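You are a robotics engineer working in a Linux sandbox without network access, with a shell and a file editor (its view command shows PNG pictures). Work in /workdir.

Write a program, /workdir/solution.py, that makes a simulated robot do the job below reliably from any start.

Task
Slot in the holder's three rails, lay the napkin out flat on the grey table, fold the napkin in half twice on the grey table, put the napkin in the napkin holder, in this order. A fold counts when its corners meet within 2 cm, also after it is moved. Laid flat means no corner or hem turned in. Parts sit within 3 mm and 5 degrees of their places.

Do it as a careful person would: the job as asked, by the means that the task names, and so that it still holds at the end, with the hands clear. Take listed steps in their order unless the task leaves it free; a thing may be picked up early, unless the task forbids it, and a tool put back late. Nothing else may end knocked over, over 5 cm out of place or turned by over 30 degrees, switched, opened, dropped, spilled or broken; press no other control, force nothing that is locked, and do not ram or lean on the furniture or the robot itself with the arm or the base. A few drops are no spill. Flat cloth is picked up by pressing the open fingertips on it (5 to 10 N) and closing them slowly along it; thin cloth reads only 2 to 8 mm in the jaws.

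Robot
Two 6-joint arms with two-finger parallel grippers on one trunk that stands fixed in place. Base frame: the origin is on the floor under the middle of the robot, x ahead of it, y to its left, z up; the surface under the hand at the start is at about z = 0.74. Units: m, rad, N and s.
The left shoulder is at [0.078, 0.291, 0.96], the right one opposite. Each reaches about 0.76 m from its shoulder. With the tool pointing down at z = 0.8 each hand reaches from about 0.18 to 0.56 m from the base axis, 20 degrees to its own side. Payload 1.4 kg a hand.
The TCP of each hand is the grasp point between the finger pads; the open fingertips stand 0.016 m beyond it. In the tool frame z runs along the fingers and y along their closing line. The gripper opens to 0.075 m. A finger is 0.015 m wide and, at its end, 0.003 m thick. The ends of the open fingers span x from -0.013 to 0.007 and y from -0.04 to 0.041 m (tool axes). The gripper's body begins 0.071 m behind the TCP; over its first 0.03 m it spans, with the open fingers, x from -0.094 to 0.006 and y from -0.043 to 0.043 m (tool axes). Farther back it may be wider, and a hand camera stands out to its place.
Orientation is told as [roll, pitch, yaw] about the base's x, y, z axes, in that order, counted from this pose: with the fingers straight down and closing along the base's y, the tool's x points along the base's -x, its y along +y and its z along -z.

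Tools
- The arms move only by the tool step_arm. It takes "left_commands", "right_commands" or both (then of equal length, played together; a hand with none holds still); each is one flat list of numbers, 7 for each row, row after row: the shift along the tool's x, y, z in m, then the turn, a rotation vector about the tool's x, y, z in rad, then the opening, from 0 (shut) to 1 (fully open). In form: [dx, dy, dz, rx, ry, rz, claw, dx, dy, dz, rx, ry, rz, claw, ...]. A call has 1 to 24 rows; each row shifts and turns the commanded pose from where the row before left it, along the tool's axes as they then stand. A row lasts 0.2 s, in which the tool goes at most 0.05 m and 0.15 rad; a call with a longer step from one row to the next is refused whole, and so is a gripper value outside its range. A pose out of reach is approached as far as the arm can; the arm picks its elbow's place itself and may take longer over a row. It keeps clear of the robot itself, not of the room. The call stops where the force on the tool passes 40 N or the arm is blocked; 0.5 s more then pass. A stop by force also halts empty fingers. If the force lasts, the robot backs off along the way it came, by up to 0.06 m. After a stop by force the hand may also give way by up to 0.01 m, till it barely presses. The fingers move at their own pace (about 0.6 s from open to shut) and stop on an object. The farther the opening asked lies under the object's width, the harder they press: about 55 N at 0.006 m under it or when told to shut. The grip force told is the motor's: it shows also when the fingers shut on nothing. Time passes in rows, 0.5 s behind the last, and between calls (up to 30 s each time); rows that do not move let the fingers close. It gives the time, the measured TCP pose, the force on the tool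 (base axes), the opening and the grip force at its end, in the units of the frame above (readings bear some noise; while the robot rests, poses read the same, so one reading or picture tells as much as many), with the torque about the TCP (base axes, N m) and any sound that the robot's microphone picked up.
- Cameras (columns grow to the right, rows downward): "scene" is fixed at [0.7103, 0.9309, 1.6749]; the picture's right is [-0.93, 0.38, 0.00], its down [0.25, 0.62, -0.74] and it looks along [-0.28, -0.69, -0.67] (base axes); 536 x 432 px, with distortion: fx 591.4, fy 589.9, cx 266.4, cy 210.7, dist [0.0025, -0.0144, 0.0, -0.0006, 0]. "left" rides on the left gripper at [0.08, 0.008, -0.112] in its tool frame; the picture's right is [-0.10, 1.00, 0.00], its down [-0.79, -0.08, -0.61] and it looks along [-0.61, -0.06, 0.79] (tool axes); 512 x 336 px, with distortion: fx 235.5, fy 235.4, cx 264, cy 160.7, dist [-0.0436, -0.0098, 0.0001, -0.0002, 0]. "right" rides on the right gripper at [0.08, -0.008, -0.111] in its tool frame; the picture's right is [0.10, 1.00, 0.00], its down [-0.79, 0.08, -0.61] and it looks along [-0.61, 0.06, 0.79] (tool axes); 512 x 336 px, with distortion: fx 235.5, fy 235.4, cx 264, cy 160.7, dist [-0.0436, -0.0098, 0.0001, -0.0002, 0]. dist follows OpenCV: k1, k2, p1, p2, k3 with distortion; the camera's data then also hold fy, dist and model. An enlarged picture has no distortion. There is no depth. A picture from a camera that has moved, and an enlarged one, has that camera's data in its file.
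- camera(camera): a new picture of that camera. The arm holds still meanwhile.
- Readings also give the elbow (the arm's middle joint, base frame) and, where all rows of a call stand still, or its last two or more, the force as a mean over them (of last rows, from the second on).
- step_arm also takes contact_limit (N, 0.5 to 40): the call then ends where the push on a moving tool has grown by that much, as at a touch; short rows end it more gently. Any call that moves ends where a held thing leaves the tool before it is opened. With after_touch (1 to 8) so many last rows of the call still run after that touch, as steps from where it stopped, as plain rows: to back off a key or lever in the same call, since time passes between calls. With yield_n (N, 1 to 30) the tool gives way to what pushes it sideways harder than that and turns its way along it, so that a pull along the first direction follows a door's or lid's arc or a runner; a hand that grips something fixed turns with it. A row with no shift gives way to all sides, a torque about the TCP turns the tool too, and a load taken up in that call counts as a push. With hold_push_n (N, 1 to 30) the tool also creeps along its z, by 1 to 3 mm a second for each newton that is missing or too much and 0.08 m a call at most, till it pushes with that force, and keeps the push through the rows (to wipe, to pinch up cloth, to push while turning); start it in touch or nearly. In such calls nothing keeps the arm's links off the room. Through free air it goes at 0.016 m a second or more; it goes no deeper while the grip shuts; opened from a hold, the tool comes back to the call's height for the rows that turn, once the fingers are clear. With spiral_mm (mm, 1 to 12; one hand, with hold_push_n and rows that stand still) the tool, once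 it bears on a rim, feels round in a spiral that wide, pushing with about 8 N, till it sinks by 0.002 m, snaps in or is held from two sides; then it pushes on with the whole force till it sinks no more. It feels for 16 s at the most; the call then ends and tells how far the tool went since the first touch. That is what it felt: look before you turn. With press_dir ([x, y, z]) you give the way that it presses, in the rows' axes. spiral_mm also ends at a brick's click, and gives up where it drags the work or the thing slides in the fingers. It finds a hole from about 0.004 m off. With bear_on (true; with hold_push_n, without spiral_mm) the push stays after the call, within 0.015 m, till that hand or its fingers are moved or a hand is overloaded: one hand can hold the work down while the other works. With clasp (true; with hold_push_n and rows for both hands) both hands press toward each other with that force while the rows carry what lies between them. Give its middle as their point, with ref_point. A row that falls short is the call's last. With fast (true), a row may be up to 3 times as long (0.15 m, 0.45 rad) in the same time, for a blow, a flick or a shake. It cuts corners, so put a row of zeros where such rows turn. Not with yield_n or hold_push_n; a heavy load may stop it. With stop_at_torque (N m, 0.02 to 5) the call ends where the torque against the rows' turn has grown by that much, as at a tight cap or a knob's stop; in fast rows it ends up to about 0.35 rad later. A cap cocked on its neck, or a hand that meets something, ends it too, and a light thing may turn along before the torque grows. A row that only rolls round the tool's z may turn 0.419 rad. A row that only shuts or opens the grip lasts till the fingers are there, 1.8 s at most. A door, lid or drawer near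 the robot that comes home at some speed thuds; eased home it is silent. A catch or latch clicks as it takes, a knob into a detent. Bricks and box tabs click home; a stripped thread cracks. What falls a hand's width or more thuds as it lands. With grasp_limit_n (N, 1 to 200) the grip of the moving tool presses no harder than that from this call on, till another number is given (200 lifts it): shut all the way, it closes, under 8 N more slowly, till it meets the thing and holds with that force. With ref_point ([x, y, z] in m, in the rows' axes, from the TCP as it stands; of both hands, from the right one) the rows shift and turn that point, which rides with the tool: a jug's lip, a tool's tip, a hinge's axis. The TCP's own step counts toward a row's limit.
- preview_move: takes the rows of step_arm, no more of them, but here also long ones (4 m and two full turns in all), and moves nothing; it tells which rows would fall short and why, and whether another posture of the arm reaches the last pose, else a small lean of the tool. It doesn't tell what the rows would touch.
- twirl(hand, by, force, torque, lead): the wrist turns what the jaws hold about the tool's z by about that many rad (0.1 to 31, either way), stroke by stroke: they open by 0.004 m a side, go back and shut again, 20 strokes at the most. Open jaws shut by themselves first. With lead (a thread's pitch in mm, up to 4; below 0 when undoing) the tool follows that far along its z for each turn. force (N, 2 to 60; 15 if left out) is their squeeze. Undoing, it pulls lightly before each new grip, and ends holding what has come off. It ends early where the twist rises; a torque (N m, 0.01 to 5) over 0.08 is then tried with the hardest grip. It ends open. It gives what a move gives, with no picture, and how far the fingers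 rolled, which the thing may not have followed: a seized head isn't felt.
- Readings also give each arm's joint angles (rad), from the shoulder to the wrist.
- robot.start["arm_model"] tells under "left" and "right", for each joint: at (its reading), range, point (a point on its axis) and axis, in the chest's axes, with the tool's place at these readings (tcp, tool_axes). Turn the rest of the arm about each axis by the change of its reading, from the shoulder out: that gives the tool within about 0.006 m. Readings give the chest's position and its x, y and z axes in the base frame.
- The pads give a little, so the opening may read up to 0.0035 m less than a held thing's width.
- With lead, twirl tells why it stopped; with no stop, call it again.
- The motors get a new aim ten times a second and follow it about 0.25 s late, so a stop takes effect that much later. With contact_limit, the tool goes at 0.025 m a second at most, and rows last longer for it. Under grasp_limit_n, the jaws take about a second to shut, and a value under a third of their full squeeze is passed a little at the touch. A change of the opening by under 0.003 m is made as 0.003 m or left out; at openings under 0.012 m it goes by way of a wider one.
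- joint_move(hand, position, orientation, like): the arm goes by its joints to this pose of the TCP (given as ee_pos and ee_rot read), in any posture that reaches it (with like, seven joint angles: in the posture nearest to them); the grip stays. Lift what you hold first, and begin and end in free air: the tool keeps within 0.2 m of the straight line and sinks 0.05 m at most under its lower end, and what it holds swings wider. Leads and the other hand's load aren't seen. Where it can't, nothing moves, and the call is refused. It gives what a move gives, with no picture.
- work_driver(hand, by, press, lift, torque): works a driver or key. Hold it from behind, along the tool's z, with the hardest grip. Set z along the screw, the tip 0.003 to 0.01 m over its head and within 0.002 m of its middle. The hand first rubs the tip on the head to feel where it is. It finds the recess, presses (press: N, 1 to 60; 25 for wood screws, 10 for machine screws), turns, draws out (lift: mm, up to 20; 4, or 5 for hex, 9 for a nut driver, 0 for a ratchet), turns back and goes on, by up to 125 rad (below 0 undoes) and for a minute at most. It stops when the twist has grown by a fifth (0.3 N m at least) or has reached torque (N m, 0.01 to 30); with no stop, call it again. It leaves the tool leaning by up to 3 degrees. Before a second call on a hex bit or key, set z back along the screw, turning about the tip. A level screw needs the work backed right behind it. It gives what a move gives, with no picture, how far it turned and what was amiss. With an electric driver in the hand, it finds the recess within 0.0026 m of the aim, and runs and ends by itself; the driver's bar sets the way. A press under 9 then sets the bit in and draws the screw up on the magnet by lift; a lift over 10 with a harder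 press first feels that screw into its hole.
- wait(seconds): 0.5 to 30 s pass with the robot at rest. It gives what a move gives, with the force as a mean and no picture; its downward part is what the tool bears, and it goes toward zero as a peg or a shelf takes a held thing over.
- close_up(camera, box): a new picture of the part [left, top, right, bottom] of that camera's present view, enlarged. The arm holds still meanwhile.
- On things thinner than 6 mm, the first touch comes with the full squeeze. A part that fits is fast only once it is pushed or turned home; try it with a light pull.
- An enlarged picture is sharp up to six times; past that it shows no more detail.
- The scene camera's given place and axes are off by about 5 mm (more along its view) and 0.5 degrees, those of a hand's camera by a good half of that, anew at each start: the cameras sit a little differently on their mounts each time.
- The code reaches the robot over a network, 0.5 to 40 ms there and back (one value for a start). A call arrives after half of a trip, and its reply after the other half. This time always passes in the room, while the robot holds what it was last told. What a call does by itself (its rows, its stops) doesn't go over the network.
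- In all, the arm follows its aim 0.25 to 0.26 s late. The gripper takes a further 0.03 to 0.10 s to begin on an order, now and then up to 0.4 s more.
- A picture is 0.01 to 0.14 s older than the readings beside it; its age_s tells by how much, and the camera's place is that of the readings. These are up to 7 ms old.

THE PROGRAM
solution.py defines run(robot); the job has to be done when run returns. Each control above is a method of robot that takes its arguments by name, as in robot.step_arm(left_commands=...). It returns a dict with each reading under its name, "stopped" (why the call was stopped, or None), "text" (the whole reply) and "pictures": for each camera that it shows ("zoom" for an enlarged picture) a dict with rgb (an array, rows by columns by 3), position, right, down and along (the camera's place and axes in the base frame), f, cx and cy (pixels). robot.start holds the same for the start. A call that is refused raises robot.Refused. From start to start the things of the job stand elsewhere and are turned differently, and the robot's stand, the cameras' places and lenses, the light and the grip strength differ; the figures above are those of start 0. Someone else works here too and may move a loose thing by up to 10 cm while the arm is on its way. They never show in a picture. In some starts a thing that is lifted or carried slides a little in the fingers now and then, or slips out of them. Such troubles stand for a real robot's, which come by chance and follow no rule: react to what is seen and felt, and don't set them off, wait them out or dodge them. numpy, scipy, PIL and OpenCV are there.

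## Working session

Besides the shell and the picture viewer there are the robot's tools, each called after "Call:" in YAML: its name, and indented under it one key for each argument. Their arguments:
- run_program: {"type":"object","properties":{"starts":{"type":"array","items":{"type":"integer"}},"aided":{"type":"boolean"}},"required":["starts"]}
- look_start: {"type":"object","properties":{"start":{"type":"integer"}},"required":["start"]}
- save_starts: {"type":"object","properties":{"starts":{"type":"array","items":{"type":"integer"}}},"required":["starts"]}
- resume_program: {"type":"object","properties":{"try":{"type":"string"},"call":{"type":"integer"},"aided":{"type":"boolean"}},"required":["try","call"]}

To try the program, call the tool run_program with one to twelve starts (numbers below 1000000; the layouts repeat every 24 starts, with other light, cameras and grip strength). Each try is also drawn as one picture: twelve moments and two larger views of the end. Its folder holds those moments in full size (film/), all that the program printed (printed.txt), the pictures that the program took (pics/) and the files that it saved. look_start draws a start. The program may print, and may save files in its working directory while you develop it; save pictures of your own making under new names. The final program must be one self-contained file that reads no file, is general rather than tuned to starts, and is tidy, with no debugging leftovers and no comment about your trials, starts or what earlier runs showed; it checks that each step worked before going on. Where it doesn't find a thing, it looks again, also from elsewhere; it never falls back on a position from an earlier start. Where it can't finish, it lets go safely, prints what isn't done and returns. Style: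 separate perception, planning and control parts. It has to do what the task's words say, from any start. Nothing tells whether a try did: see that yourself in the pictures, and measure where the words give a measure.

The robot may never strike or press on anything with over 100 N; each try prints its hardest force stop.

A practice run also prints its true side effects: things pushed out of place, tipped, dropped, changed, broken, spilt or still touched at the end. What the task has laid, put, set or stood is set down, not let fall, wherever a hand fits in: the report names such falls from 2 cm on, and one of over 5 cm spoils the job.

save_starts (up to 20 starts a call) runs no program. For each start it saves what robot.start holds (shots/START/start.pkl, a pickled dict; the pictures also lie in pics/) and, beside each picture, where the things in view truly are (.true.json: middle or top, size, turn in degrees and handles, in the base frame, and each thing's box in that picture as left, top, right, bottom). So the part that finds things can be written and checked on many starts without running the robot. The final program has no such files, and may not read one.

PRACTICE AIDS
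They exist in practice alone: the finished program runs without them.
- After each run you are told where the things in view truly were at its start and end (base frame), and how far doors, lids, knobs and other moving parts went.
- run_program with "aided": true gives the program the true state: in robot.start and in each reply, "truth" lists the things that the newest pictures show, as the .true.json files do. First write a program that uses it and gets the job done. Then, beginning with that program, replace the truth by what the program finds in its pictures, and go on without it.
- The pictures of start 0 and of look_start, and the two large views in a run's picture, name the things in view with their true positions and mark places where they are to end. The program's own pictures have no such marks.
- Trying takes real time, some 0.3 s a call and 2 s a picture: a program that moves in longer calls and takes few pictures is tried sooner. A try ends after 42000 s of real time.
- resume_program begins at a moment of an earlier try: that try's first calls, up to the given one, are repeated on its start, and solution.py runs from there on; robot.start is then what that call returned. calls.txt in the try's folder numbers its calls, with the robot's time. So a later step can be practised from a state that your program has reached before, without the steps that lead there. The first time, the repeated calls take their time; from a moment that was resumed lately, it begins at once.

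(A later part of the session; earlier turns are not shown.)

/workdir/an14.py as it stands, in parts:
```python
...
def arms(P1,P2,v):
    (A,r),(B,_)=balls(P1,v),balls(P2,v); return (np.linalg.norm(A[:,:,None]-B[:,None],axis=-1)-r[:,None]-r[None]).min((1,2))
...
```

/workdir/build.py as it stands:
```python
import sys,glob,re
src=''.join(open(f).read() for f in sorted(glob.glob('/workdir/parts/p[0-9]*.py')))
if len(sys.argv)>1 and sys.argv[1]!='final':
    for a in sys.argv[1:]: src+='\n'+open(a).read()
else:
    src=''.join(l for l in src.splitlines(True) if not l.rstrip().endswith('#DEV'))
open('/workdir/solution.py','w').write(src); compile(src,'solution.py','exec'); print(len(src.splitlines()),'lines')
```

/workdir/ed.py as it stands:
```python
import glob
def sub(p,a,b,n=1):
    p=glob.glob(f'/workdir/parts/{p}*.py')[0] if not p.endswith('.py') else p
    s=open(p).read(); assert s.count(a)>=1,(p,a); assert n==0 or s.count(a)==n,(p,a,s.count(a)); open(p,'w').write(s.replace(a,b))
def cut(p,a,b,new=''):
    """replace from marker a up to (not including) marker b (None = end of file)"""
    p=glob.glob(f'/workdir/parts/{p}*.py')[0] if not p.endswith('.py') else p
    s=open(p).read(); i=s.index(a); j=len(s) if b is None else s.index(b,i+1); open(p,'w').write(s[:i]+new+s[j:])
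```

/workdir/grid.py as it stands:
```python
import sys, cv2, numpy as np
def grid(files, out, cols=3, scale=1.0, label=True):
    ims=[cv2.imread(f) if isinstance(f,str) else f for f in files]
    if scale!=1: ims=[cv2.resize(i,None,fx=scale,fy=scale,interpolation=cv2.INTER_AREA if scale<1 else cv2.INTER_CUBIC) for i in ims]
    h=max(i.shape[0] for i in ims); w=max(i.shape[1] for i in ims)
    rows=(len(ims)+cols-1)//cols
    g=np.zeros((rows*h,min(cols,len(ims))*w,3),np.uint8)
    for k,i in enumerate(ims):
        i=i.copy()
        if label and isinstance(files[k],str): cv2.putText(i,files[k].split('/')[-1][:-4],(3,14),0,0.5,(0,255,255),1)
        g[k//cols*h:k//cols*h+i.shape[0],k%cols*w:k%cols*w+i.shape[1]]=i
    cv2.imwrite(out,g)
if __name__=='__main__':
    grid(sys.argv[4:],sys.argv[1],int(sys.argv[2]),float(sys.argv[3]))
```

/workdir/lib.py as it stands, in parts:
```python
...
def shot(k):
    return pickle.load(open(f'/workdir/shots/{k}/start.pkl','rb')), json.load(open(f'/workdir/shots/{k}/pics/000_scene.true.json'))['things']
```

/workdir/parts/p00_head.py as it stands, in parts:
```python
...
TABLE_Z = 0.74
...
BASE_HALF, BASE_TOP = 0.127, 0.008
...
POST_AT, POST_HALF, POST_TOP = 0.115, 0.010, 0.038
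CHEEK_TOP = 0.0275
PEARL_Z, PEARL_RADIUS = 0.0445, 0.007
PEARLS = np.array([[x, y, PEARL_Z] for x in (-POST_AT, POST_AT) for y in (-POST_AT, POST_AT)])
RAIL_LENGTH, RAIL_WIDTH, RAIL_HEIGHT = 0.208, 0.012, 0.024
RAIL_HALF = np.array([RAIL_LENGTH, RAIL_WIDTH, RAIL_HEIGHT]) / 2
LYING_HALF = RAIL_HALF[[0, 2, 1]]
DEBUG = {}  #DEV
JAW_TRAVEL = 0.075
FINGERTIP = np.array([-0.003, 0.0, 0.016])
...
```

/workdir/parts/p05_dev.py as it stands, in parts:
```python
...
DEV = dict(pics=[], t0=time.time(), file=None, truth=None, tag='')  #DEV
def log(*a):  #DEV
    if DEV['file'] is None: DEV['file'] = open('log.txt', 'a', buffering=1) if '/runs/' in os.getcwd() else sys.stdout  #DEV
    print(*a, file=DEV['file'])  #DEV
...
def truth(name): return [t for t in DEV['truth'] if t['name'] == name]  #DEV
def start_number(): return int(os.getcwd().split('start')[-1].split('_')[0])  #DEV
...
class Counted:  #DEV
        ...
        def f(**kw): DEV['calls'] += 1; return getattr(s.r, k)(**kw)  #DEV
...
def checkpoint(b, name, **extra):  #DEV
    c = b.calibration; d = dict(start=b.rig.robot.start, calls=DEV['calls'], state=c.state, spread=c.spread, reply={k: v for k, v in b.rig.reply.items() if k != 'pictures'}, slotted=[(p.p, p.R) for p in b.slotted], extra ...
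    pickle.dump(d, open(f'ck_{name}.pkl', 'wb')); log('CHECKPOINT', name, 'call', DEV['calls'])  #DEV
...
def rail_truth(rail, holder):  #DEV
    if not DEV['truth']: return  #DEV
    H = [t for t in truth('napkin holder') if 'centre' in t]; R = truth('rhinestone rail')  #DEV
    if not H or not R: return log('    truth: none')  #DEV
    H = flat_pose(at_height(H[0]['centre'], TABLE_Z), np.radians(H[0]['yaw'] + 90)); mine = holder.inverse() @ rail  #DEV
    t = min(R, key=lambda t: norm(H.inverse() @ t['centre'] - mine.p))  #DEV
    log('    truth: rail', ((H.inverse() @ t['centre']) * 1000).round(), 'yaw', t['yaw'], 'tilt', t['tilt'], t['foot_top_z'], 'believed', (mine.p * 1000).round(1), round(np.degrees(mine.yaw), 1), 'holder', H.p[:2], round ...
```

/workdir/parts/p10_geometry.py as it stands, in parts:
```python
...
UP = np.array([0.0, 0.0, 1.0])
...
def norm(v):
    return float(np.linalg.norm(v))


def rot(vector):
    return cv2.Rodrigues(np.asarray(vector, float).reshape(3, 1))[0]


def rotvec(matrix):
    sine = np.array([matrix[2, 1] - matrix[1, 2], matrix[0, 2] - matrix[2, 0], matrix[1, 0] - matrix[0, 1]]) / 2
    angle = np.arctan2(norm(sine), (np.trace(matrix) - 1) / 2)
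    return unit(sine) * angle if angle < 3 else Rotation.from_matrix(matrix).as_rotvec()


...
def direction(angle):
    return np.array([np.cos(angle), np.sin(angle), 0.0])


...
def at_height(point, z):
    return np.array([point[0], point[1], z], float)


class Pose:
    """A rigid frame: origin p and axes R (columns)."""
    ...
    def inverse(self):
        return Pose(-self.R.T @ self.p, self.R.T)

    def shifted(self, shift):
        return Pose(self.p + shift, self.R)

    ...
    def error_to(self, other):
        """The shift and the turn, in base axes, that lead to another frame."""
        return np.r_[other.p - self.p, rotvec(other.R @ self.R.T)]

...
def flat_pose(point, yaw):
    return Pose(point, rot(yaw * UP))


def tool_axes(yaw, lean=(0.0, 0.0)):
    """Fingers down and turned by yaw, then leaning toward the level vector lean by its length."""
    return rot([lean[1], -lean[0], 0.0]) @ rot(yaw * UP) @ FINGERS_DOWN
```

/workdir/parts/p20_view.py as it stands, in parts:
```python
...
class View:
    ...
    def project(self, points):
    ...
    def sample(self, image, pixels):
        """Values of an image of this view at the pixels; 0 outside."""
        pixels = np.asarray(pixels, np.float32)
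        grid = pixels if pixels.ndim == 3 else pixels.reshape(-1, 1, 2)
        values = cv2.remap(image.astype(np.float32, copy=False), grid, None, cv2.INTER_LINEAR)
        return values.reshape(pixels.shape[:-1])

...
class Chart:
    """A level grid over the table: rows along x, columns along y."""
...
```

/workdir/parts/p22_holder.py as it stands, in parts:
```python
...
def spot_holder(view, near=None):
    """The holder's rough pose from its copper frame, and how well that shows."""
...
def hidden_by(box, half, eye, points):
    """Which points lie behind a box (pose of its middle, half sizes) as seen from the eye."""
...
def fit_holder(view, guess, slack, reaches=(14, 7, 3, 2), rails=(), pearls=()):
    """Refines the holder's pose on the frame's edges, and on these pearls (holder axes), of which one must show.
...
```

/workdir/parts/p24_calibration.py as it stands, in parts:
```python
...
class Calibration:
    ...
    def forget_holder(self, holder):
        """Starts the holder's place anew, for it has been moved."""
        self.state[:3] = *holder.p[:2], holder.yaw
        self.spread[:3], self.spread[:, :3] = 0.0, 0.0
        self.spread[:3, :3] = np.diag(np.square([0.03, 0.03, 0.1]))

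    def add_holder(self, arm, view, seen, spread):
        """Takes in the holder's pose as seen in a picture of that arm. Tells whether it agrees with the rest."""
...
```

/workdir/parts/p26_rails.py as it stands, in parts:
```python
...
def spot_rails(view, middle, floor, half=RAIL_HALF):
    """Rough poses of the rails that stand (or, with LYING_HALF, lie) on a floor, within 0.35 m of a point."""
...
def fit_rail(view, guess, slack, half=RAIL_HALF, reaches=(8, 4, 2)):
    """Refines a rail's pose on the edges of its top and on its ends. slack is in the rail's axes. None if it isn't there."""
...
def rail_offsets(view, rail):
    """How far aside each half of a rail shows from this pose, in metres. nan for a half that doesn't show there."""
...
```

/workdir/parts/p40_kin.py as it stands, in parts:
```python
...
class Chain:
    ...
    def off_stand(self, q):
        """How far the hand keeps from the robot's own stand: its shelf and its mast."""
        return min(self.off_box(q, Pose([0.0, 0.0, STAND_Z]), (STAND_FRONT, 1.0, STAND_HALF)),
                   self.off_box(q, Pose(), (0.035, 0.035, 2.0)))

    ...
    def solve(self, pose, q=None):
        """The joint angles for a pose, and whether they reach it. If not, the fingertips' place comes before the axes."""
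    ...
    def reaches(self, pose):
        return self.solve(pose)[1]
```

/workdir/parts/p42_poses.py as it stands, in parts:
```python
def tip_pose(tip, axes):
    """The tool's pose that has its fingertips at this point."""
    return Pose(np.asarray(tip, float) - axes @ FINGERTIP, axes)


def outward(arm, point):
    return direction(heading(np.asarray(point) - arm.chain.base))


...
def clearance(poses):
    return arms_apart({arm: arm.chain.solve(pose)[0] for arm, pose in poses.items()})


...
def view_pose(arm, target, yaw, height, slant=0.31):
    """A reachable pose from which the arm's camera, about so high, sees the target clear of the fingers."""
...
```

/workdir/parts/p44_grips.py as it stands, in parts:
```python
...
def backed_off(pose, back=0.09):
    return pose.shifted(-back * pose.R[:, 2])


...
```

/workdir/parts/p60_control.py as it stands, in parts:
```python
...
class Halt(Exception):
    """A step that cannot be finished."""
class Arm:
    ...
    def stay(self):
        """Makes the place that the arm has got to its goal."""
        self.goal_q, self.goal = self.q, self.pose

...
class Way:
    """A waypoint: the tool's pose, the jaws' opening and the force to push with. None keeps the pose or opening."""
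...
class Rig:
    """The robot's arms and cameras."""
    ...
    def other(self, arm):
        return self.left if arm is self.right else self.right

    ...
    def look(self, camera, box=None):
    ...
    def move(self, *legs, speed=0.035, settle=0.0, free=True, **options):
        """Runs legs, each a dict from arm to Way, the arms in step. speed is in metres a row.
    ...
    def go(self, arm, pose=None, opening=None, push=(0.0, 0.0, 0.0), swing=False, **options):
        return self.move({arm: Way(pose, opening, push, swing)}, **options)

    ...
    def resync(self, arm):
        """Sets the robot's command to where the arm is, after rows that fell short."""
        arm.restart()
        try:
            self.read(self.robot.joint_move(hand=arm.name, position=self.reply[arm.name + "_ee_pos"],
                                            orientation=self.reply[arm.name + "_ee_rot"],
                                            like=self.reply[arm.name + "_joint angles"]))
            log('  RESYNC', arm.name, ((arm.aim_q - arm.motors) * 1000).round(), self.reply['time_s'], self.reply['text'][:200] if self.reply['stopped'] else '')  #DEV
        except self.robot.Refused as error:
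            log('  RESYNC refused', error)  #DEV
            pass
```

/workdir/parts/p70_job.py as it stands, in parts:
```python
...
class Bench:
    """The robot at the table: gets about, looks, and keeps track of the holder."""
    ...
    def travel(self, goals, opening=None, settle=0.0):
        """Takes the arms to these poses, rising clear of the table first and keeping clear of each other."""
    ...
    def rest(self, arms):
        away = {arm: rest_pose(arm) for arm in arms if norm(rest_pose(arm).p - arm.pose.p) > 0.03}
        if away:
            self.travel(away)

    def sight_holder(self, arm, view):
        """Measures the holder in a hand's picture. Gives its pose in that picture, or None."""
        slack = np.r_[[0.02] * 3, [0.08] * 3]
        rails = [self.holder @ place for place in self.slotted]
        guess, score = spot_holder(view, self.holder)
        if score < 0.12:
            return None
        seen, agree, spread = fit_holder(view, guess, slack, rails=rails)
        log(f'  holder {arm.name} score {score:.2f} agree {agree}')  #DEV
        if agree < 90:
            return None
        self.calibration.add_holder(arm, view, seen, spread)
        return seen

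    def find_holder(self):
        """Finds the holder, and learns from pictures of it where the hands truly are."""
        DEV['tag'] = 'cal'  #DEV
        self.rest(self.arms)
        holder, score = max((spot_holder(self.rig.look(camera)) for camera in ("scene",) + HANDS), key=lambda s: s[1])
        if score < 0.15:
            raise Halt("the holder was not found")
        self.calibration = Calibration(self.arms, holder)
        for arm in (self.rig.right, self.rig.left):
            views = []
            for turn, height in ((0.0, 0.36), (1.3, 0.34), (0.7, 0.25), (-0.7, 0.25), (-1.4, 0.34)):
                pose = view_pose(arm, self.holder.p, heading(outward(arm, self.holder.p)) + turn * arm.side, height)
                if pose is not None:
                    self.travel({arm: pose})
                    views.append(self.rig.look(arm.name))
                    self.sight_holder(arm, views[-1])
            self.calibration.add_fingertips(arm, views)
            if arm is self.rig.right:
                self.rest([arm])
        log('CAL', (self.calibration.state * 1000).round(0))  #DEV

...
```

```bash
cd /workdir && cat > parts/p46_slots.py <<'E'


# =============================================================================
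# Planning: taking rails and slotting them in
# =============================================================================

SEATED_Z = BASE_TOP + RAIL_HEIGHT / 2
RAIL_GRIP = tip_pose([0.063, 0.0, 0.0], np.diag([1.0, -1.0, -1.0]))
LYING_GRIP = tip_pose([-0.02, 0.0, -0.003], RAIL_GRIP.R)


class Slot:
    """A rail's place in the holder. The hand holds the rail near its +x end and likes to tip its top toward side * y."""

    def __init__(self, name, point, yaw, side):
        self.name, self.place, self.side = name, flat_pose([*point, SEATED_Z], yaw), side
        self.pearl = self.place @ [POST_AT, 0.0, PEARL_Z - SEATED_Z]

    def rail_at(self, roll, pitch, along, across, height):
        """A tilted rail, in the holder's axes. Its lowest corner lies so far from the slot's end, middle and mouth."""
        side, axes = np.sign(roll), rot([0.0, pitch, 0.0]) @ rot([-roll, 0.0, 0.0])
        corner = np.array([RAIL_HALF[0] + along, side * across, CHEEK_TOP - SEATED_Z + height])
        return self.place @ Pose(corner - axes @ (RAIL_HALF * [1, side, -1]), axes)

    def reached(self, arm, holder, hold, roll, height):
        pose = holder @ self.rail_at(roll, 0.0, 0.0, 0.0, height) @ hold
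        return arm.chain.reaches(pose.shifted(0.004 * outward(arm, pose.p)))

    def entry_roll(self, arm, holder, hold):
        """How far, and to which side, the rail is tipped so that it finds the slot's mouth and the arm reaches."""
        rolls = [side * roll for roll in np.arange(0.2, 0.56, 0.02) for side in (self.side, -self.side)]
        return next((roll for roll in rolls if self.reached(arm, holder, hold, roll, 0.035)), 0.45 * self.side)


SLOTS = (Slot("far", (POST_AT, 0.0), np.pi / 2, 1), Slot("left", (0.0, POST_AT), np.pi, -1),
         Slot("right", (0.0, -POST_AT), np.pi, 1))


def end_for_end(rail):
    return rail.turned(np.pi * rail.R[:, 2])


def can_work_at(arm, pose):
    solved = [arm.chain.solve(backed_off(pose, back)) for back in (0.0, 0.04)]
    return all(reached and arm.chain.off_stand(q) > 0.014 for q, reached in solved)


def rail_grasp(arm, rail, grip):
    """The rail's pose with +x on the camera's side, and the tool's pose in its axes. None if it is out of reach."""
    options = []
    for turned in (rail, end_for_end(rail)):
        for roll in (0.0, 0.1, -0.1, 0.2, -0.2, 0.3, -0.3, 0.38, -0.38, 0.5, -0.5):
            leaning = grip.turned([roll, 0.0, 0.0], grip @ FINGERTIP)
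            if can_work_at(arm, turned @ leaning):
                options.append((4 * abs(roll) + 0.3 * abs(arm.chain.solve(turned @ leaning)[0][5]), turned, leaning))
                break
    return min(options, key=lambda option: option[0])[1:] if options else None


def bare_place(views, holder, arms):
    """A rail's pose on a bare patch of the table, where these arms can work. None if there is none."""
    patch = Chart((-0.115, -0.026), (0.115, 0.026), 0.004).points(0.0).reshape(-1, 3)
    things = [np.maximum(view.purple, view.gold) * ~view.fingers for view in views]
    points = Chart((max(holder.p[0] - 0.26, 0.26), -0.15), (0.46, 0.3), 0.015).points(TABLE_Z + RAIL_HALF[2]).reshape(-1, 3)
    for point in sorted(points, key=lambda point: norm(point[:2] - [0.32, 0.04])):
        for yaw in (-np.pi / 2, np.pi / 2, np.pi):
            place = flat_pose(point, yaw)
            spread = place @ patch
            if (np.abs(holder.inverse() @ spread)[:, :2].max(axis=1).min() > BASE_HALF and spread[:, 0].min() > holder.p[0] - 0.29
                    and all(view.sample(thing, view.project(spread)).max() < 0.2 for view, thing in zip(views, things))
                    and can_work_at(arms[0], place @ RAIL_GRIP) and all(rail_grasp(arm, place, RAIL_GRIP) for arm in arms[1:])):
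                return place
    return None
E
cat > parts/p76_rails.py <<'E'


# =============================================================================
# The job: the rails
# =============================================================================

class RailFitter:
    """Takes the rails from the table with the left hand and slots them into the holder."""

    ON_TABLE = np.array([0.015, 0.01, 0.002, 0.005, 0.005, 0.05])
    IN_HAND = np.array([0.008, 0.002, 0.001, 0.003, 0.005, 0.005])
    HOLDER_NEAR = np.array([0.008, 0.008, 0.002, 0.008, 0.008, 0.015])
    PITCH = 0.14

    def __init__(self, bench):
        self.bench, self.rig, self.arm = bench, bench.rig, bench.rig.left
        self.views = []

    def fit_all(self):
        for _ in range(12):
            empty, strays = self.inspect()
            if not empty:
                return
            if strays:
                self.set_aside(strays[0])
                continue
            rail, half = self.find_loose()
            if half is LYING_HALF:
                self.stand_up(rail)
            elif self.pick(rail, RAIL_GRIP, RAIL_HALF):
                self.insert(empty[0])
        raise Halt("the rails are not all slotted in")

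    def inspect(self):
        """Looks at the holder. Gives the slots that hold no rail, and the rails that stand on it out of place."""
        DEV['tag'] = 'inspect'  #DEV
        view, seen = self.bench.look_at_holder(self.arm)
        offsets = [rail_offsets(view, seen @ slot.place) for slot in SLOTS]
        self.views = [view]
        self.bench.slotted = [slot.place for slot, aside in zip(SLOTS, offsets) if (np.abs(aside) < 0.003).all()]
        strays = [rail for rail in self.rails_in(view, TABLE_Z + 0.013, RAIL_HALF)
                  if np.abs(seen.inverse() @ rail.p)[:2].max() < BASE_HALF + 0.005]
        log('INSPECT', (np.array(offsets) * 1000).round(1).tolist(), 'seated', len(self.bench.slotted), 'strays', len(strays), 'TRUE', rails_truth())  #DEV
        return [slot for slot in SLOTS if slot.place not in self.bench.slotted], strays

    def rails_in(self, view, floor, half):
        """The rails that show on this floor, other than those that are slotted in."""
        holder = self.bench.holder
        rails = [rail for rail in spot_rails(view, holder.p - [0.1, 0.0, 0.0], floor, half)
                 if not any(hidden_by(holder @ place, RAIL_HALF + 0.012, view.pose.p, rail.p[None] + half * UP)[0]
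                            for place in self.bench.slotted)]
        return rails if half is LYING_HALF else [rail for rail in rails if fit_rail(view, rail, self.ON_TABLE) is not None]

    def find_loose(self):
        """A rail within reach, and its half sizes as it stands or lies. One that lies on the holder comes first."""
        bench, arm = self.bench, self.arm
        DEV['tag'] = 'rails'  #DEV
        for shift in ((-0.2, 0.06, 0.0), (-0.2, -0.1, 0.0), (-0.1, -0.22, 0.0), (0.02, -0.1, 0.0), (-0.12, 0.18, 0.0)):
            pose = view_pose(arm, bench.holder.p + shift, -np.pi / 2, 0.33, 0.45)
            if pose is None:
                continue
            bench.travel({arm: pose}, JAW_TRAVEL)
            self.views.append(self.rig.look(arm.name))
            standing = [rail for rail in self.rails_in(self.views[-1], TABLE_Z, RAIL_HALF) if rail_grasp(arm, rail, RAIL_GRIP)]
            log('RAILS', [(r.p[:2].round(3).tolist(), round(np.degrees(r.yaw))) for r in standing])  #DEV
            if len(standing) + len(bench.slotted) < len(SLOTS):
                lying = [rail for view in self.views for rail in self.rails_in(view, TABLE_Z, LYING_HALF)
                         if rail_grasp(arm, rail, LYING_GRIP) and all(norm(rail.p - other.p) > 0.03 for other in standing)]
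                log('LYING', [(r.p[:2].round(3).tolist(), round(np.degrees(r.yaw)), round(r.score, 2)) for r in lying])  #DEV
                if lying:
                    return lying[0], LYING_HALF
            if standing:
                return max(standing, key=lambda rail: rail.p[0]), RAIL_HALF
        raise Halt("a rail was not found")

    def grasp(self, arm, rail, grip, half):
        """Hovers over the rail, aims by sight and shuts the jaws on it. Tells whether they hold it."""
        rig = self.rig
        self.bench.travel({arm: backed_off(rail @ grip, 0.08)}, 2 * half[1] + 0.016)
        for back in (0.025, 0.0):
            DEV['tag'] = 'aim'  #DEV
            seen = fit_rail(rig.look(arm.name), rail, self.ON_TABLE, half, (14, 6, 3))
            if seen is None:
                log('  aim: none', DEBUG.get('rail', [0] * 3)[2])  #DEV
                if back > 0:
                    return False
            else:
                local = rail.inverse() @ seen
                log('  aim', (local.p * 1000).round(1), f'{np.degrees(local.yaw):.1f}')  #DEV
                rail = rail @ flat_pose(at_height(local.p, 0.0), local.yaw)
            rig.go(arm, backed_off(rail @ grip, back), speed=0.02, settle=0.002)
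        rig.move({arm: Way(opening=0.0)}, {arm: Way()})
        return arm.width > 1.2 * half[1]

    def pick(self, rail, grip, half):
        """Takes the rail and lifts it over the holder's posts. Tells whether the hand holds it."""
        arm = self.arm
        plan = rail_grasp(arm, rail, grip)
        if plan is None or not self.grasp(arm, *plan, half):
            return False
        self.rig.move({arm: Way(arm.goal.shifted(0.015 * UP))}, {arm: Way(arm.goal.shifted(0.062 * UP))}, speed=0.02)
        if arm.width < 1.2 * half[1]: log('  LOST', arm.width)  #DEV
        return arm.width > 1.2 * half[1]

    def set_down(self, arm):
        """Stands the rail that the arm holds on a bare patch of the table."""
        rig = self.rig
        place = bare_place(self.views, self.bench.holder, [arm, self.arm])
        if place is None:
            raise Halt("there is no room to stand a rail on the table")
        log('SET DOWN', place.p, place.yaw)  #DEV
        self.bench.travel({arm: backed_off(place @ RAIL_GRIP, 0.07)})
        rig.move({arm: Way(backed_off(place @ RAIL_GRIP, 0.02))}, {arm: Way(backed_off(place @ RAIL_GRIP, -0.004), push=-2 * UP)},
                 speed=0.01, free=False)
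        self.release(arm)

    def release(self, arm, opening=0.019):
        arm.stay()
        self.rig.move({arm: Way(opening=opening)}, {arm: Way()}, speed=0.008, free=False)
        self.rig.move({arm: Way(backed_off(arm.goal, 0.02))}, {arm: Way(backed_off(arm.goal, 0.07))}, speed=0.02)

    def set_aside(self, rail):
        if self.pick(rail, RAIL_GRIP, RAIL_HALF):
            self.set_down(self.arm)

    def stand_up(self, rail):
        """Takes a rail that lies on its side, and hands it to the right hand, which stands it upright."""
        giver, taker = self.arm, self.rig.right
        if not self.pick(rail, LYING_GRIP, LYING_HALF):
            return
        self.bench.travel({giver: tip_pose([0.42, 0.03, TABLE_Z + 0.09], tool_axes(0.0, (0.0, -np.pi / 4)))}, settle=0.002)
        held = giver.pose @ LYING_GRIP.inverse()
        held = held.turned(-np.sign(held.R[2, 1]) * np.pi / 2 * held.R[:, 0])
        if giver.width > 0.015 and self.grasp(taker, held, RAIL_GRIP, RAIL_HALF):
            self.release(giver, 0.04)
            self.bench.rest([giver])
            self.set_down(taker)
        elif giver.width > 0.015:
            self.bench.rest([taker])
            self.set_down(giver)
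        self.bench.rest([taker])

    def sight(self, slot, hold):
        """From close over the slot: the tool's pose in the held rail's axes, and the holder's pose or None."""
        bench, arm = self.bench, self.arm
        view = self.rig.look(arm.name)
        rail = fit_rail(view, arm.pose @ Pose([hold.p[0], *RAIL_GRIP.p[1:]], RAIL_GRIP.R).inverse(), self.IN_HAND)
        hold = hold if rail is None else rail.inverse() @ arm.pose
        rails = [arm.pose @ hold.inverse()] + [bench.holder @ place for place in bench.slotted]
        seen, agree, _ = fit_holder(view, bench.holder, self.HOLDER_NEAR, (7, 4, 2), rails, [slot.pearl])
        log('  hold', 'not seen' if rail is None else ((hold.p - RAIL_GRIP.p) * 1000).round(1), f'w {arm.width} holder', slot.name, f'agree {agree}', (bench.holder.error_to(seen) * 1000).round(1)); rail_truth(rails[0], seen)  #DEV
        return hold, seen if agree >= 20 else None

    def insert(self, slot):
        """Brings the held rail's lowest edge into the slot's mouth, checks that, and lets it slide down."""
        bench, rig, arm = self.bench, self.rig, self.arm
        hold, holder = RAIL_GRIP, bench.holder
        roll = slot.entry_roll(arm, holder, hold)
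        side = np.sign(roll)

        def way(*where, push=(0.0, 0.0, 0.0)):
            return {arm: Way(holder @ slot.rail_at(*where) @ hold, push=(holder @ slot.place).R @ (np.array(push) * [1, side, 1]))}

        for attempt in range(3):
            rig.move(way(roll, self.PITCH, -0.003, -0.0015, 0.036), speed=0.03 if attempt == 0 else 0.012)
            for height in (0.018, 0.016):
                DEV['tag'] = 'over'  #DEV
                if arm.width < 0.007:
                    log('  LOST', arm.width)  #DEV
                    return
                hold, seen = self.sight(slot, hold)
                if seen is None and holder is bench.holder:
                    return self.set_down(arm)
                holder = seen or holder
                rig.move(way(roll, self.PITCH, -0.005, -0.0015, height), speed=0.012, settle=0.0013)
            rig.move(way(roll, self.PITCH, -0.005, -0.0015, -0.003), {arm: Way(push=-UP)},
                     way(roll, self.PITCH, 0.002, -0.0015, -0.003, push=(1.5, 0, 0)), speed=0.006, free=False)
            rig.move(way(roll, -0.005, 0.002, -0.0015, -0.004, push=(1.5, 0, -2)), speed=0.004, free=False)
            rig.move(way(roll, -0.015, 0.0, 0.007, -0.006, push=(0, 1.5, -3)), speed=0.003, free=False)
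            DEV['tag'] = 'wedged'  #DEV
            hold, seen = self.sight(slot, hold)
            rail = ((seen or holder) @ slot.place).inverse() @ arm.pose @ hold.inverse()
            log('  STATE', slot.name, 'wedged', (rail.p * 1000).round(1), np.degrees(rotvec(rail.R)).round(1), rig.reply['left_wrist_force'], arm.width)  #DEV
            if abs(rail.p[1]) + RAIL_HALF[0] * abs(rail.yaw) < 0.0065 and rail.p[2] < 0.021 or attempt == 2:
                break
            arm.stay()
            rig.go(arm, arm.goal.shifted(0.025 * UP), speed=0.01)
        if slot.reached(arm, holder, hold, 0.04 * side, -0.01):
            rig.move(way(0.02 * side, -0.01, 0.0, 0.006, -0.008, push=(0, 0, -4)),
                     way(0.02 * side, 0.0, 0.0, 0.006, -0.0195, push=(0, 0, -5)), speed=0.005, free=False)
        self.release(arm)
        bench.slotted.append(slot.place)
E
python3 - <<'E'
from ed import *
cut('p70','    def sight_holder(','    def find_holder(','''    def sight_holder(self, arm, view, anew=False):
        """Measures the holder in a hand's picture; anew, it may have been moved. Gives its pose in that picture, or None."""
        guess, score = spot_holder(view, self.holder)
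        if score < 0.1:
            return None
        seen, agree, spread = fit_holder(view, guess, np.r_[[0.02] * 3, [0.08] * 3],
                                         rails=[guess @ place for place in self.slotted], pearls=PEARLS if anew else ())
        log(f'  holder {arm.name} score {score:.2f} agree {agree}', len(DEBUG.get('pearls', ())))  #DEV
        if agree < (50 if anew else 90):
            return None
        if anew:
            self.calibration.forget_holder(seen)
        self.calibration.add_holder(arm, view, seen, spread)
        return seen

    def look_at_holder(self, arm):
        """Finds the holder again. Gives a picture of the whole of it, and its pose in that picture."""
        for turn in (0.0, 0.0, -0.6, 0.5, -1.1):
            pose = view_pose(arm, self.holder.p - 0.02 * direction(turn), turn, 0.34, 0.5)
            if pose is not None:
                self.travel({arm: pose}, JAW_TRAVEL)
                view, before = self.rig.look(arm.name), self.holder
                seen = self.sight_holder(arm, view, anew=True)
                if seen is not None and norm(self.holder.p - before.p) < 0.025:
                    return view, seen
        raise Halt("the holder was lost from sight")

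''')
open('parts/p05_dev.py','a').write('''def rails_truth():  #DEV
    H = [t for t in truth('napkin holder') if 'centre' in t] if DEV['truth'] else []  #DEV
    if not H: return None  #DEV
    H = flat_pose(at_height(H[0]['centre'], TABLE_Z), np.radians(H[0]['yaw'] + 90))  #DEV
    return [((H.inverse() @ t['centre']) * 1000).round().astype(int).tolist() + [t['tilt']] for t in truth('rhinestone rail')]  #DEV
''')
sub('p60','''        except self.robot.Refused as error:
            log('  RESYNC refused', error)  #DEV
            pass''','''        except self.robot.Refused:
            log('  RESYNC refused')  #DEV
            arm.stay()''')
E
cat > exp.py <<'E'
def run(robot):
    DEV['limit']=1100; DEV['truth']=robot.start.get('truth')
    b=Bench(Counted(robot)); rig=b.rig; b.find_holder(); f=RailFitter(b); a=rig.left
    checkpoint(b,'cal'); k=start_number()
    if k%3==0:
        f.inspect(); rail,half=f.find_loose()
        if f.pick(rail,RAIL_GRIP,RAIL_HALF):
            if k%2: rig.go(a,a.goal.shifted([0.08,0,0]))
            rig.go(a,a.goal.turned([0,0.7,0],a.tip).shifted(-0.025*UP)); rig.go(a,opening=0.05); rig.go(a,a.goal.shifted(.05*UP))
    try: f.fit_all(); log('RAIL done')
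    except Halt as e: log('RAIL halt',e)
    b.rest(b.arms); checkpoint(b,'rails')
E
cat > rt.py <<'E'
import sys,glob,re
for d in sorted(glob.glob('runs/'+sys.argv[1])):
    print('==',d[5:]); last=''
    for l in open(d+'/log.txt'):
        if 'truth: rail' in l: last=re.sub(r'\s+',' ',l.split('truth: rail')[1].split('believed')[0])
        elif l.startswith('  STATE'): print(' ',re.sub(r'\s+',' ',l.strip()[6:]),' TRUE',last)
        elif l.startswith('INSPECT'): print(l.strip().replace(', ',','))
        elif any(k in l for k in ('TEXT','LOST','not seen','none','UNREACHED','RESYNC','Traceback','RAIL ','LYING','SET DOWN','ROUTE')): print('  ',l.strip()[:170])
E
python3 build.py exp.py && python3 - <<'E'
from lib import *
s,_=shot(0); rig=Rig(type('R',(),dict(start=s)))
L,R=rig.left,rig.right
g=tip_pose([0.42, 0.03, TABLE_Z + 0.09], tool_axes(0.0, (0.0, -np.pi / 4))); print(g.R[:,2],L.chain.solve(g))
held=g@LYING_GRIP.inverse(); held = held.turned(-np.sign(held.R[2, 1]) * np.pi / 2 * held.R[:, 0]); print(held.R,held.p)
for back in (0,.08): p=backed_off(held@RAIL_GRIP,back); print(p.R[:,2],R.chain.solve(p),clearance({L:g,R:p}))
for H in ((.54,.155),(.54,.305),(.44,.155),(.49,.105),(.54,.205)):
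    h=flat_pose([*H,TABLE_Z],0); print(H,[round(s.entry_roll(L,h,RAIL_GRIP),2) for s in SLOTS],[s.reached(L,h,RAIL_GRIP,.04,-.01) for s in SLOTS], view_pose(L,h.p-[.02,0,0],0,.34,.5)@L.mount.p)
    t=time.time(); p=bare_place([],h,[R,L]); print(p.p,p.yaw,time.time()-t)
E
```

```text
1924 lines
[ 0.     -0.7071 -0.7071] (array([0.3386, 0.6915, 1.6811, 0.4483, 0.8407, 0.4621]), True)
[[-1.      0.      0.    ]
 [ 0.     -0.7071 -0.7071]
 [ 0.     -0.7071  0.7071]] [0.4    0.0321 0.8321]
[ 0.      0.7071 -0.7071] (array([0.5684, 0.5159, 2.0005, 0.1314, 0.9324, 0.7346]), True) 0.04348723388065267
[ 0.      0.7071 -0.7071] (array([0.4318, 0.3179, 2.0116, 0.4158, 0.8734, 0.5775]), True) 0.08796222657151676
(0.54, 0.155) [np.float64(0.38), np.float64(-0.2), np.float64(-0.2)] [False, True, False] [0.35  0.155 1.08 ]
[0.325 0.045 0.752] -1.5707963267948966 0.3318486213684082
(0.54, 0.305) [np.float64(0.32), np.float64(-0.2), np.float64(0.2)] [False, True, True] [0.35  0.305 1.08 ]
[0.325 0.045 0.752] -1.5707963267948966 0.33236122131347656
(0.44, 0.155) [np.float64(0.2), np.float64(-0.2), np.float64(0.2)] [True, True, True] [0.25  0.155 1.08 ]
[0.32  0.    0.752] 3.141592653589793 0.339688777923584
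(0.49, 0.105) [np.float64(0.24), np.float64(-0.2), np.float64(-0.2)] [False, True, True] [0.3   0.105 1.08 ]
[0.32  0.045 0.752] -1.5707963267948966 0.3343014717102051
(0.54, 0.205) [np.float64(0.34), np.float64(-0.2), np.float64(-0.2)] [False, True, True] [0.35  0.205 1.08 ]
[0.325 0.045 0.752] -1.5707963267948966 0.33625054359436035
```

```bash
cd /workdir && python3 - <<'E'
from ed import *
sub('p76','''        hold, holder = RAIL_GRIP, bench.holder
        roll = slot.entry_roll(arm, holder, hold)
''','''        hold, holder, sighted = RAIL_GRIP, bench.holder, False
        roll = slot.entry_roll(arm, holder, hold)
''')
sub('p76','''                if seen is None and holder is bench.holder:
                    return self.set_down(arm)
                holder = seen or holder
''','''                if seen is None and not sighted:
                    return self.set_down(arm)
                holder, sighted = seen or holder, True
''')
E
python3 build.py exp.py
```

```text
1924 lines
```

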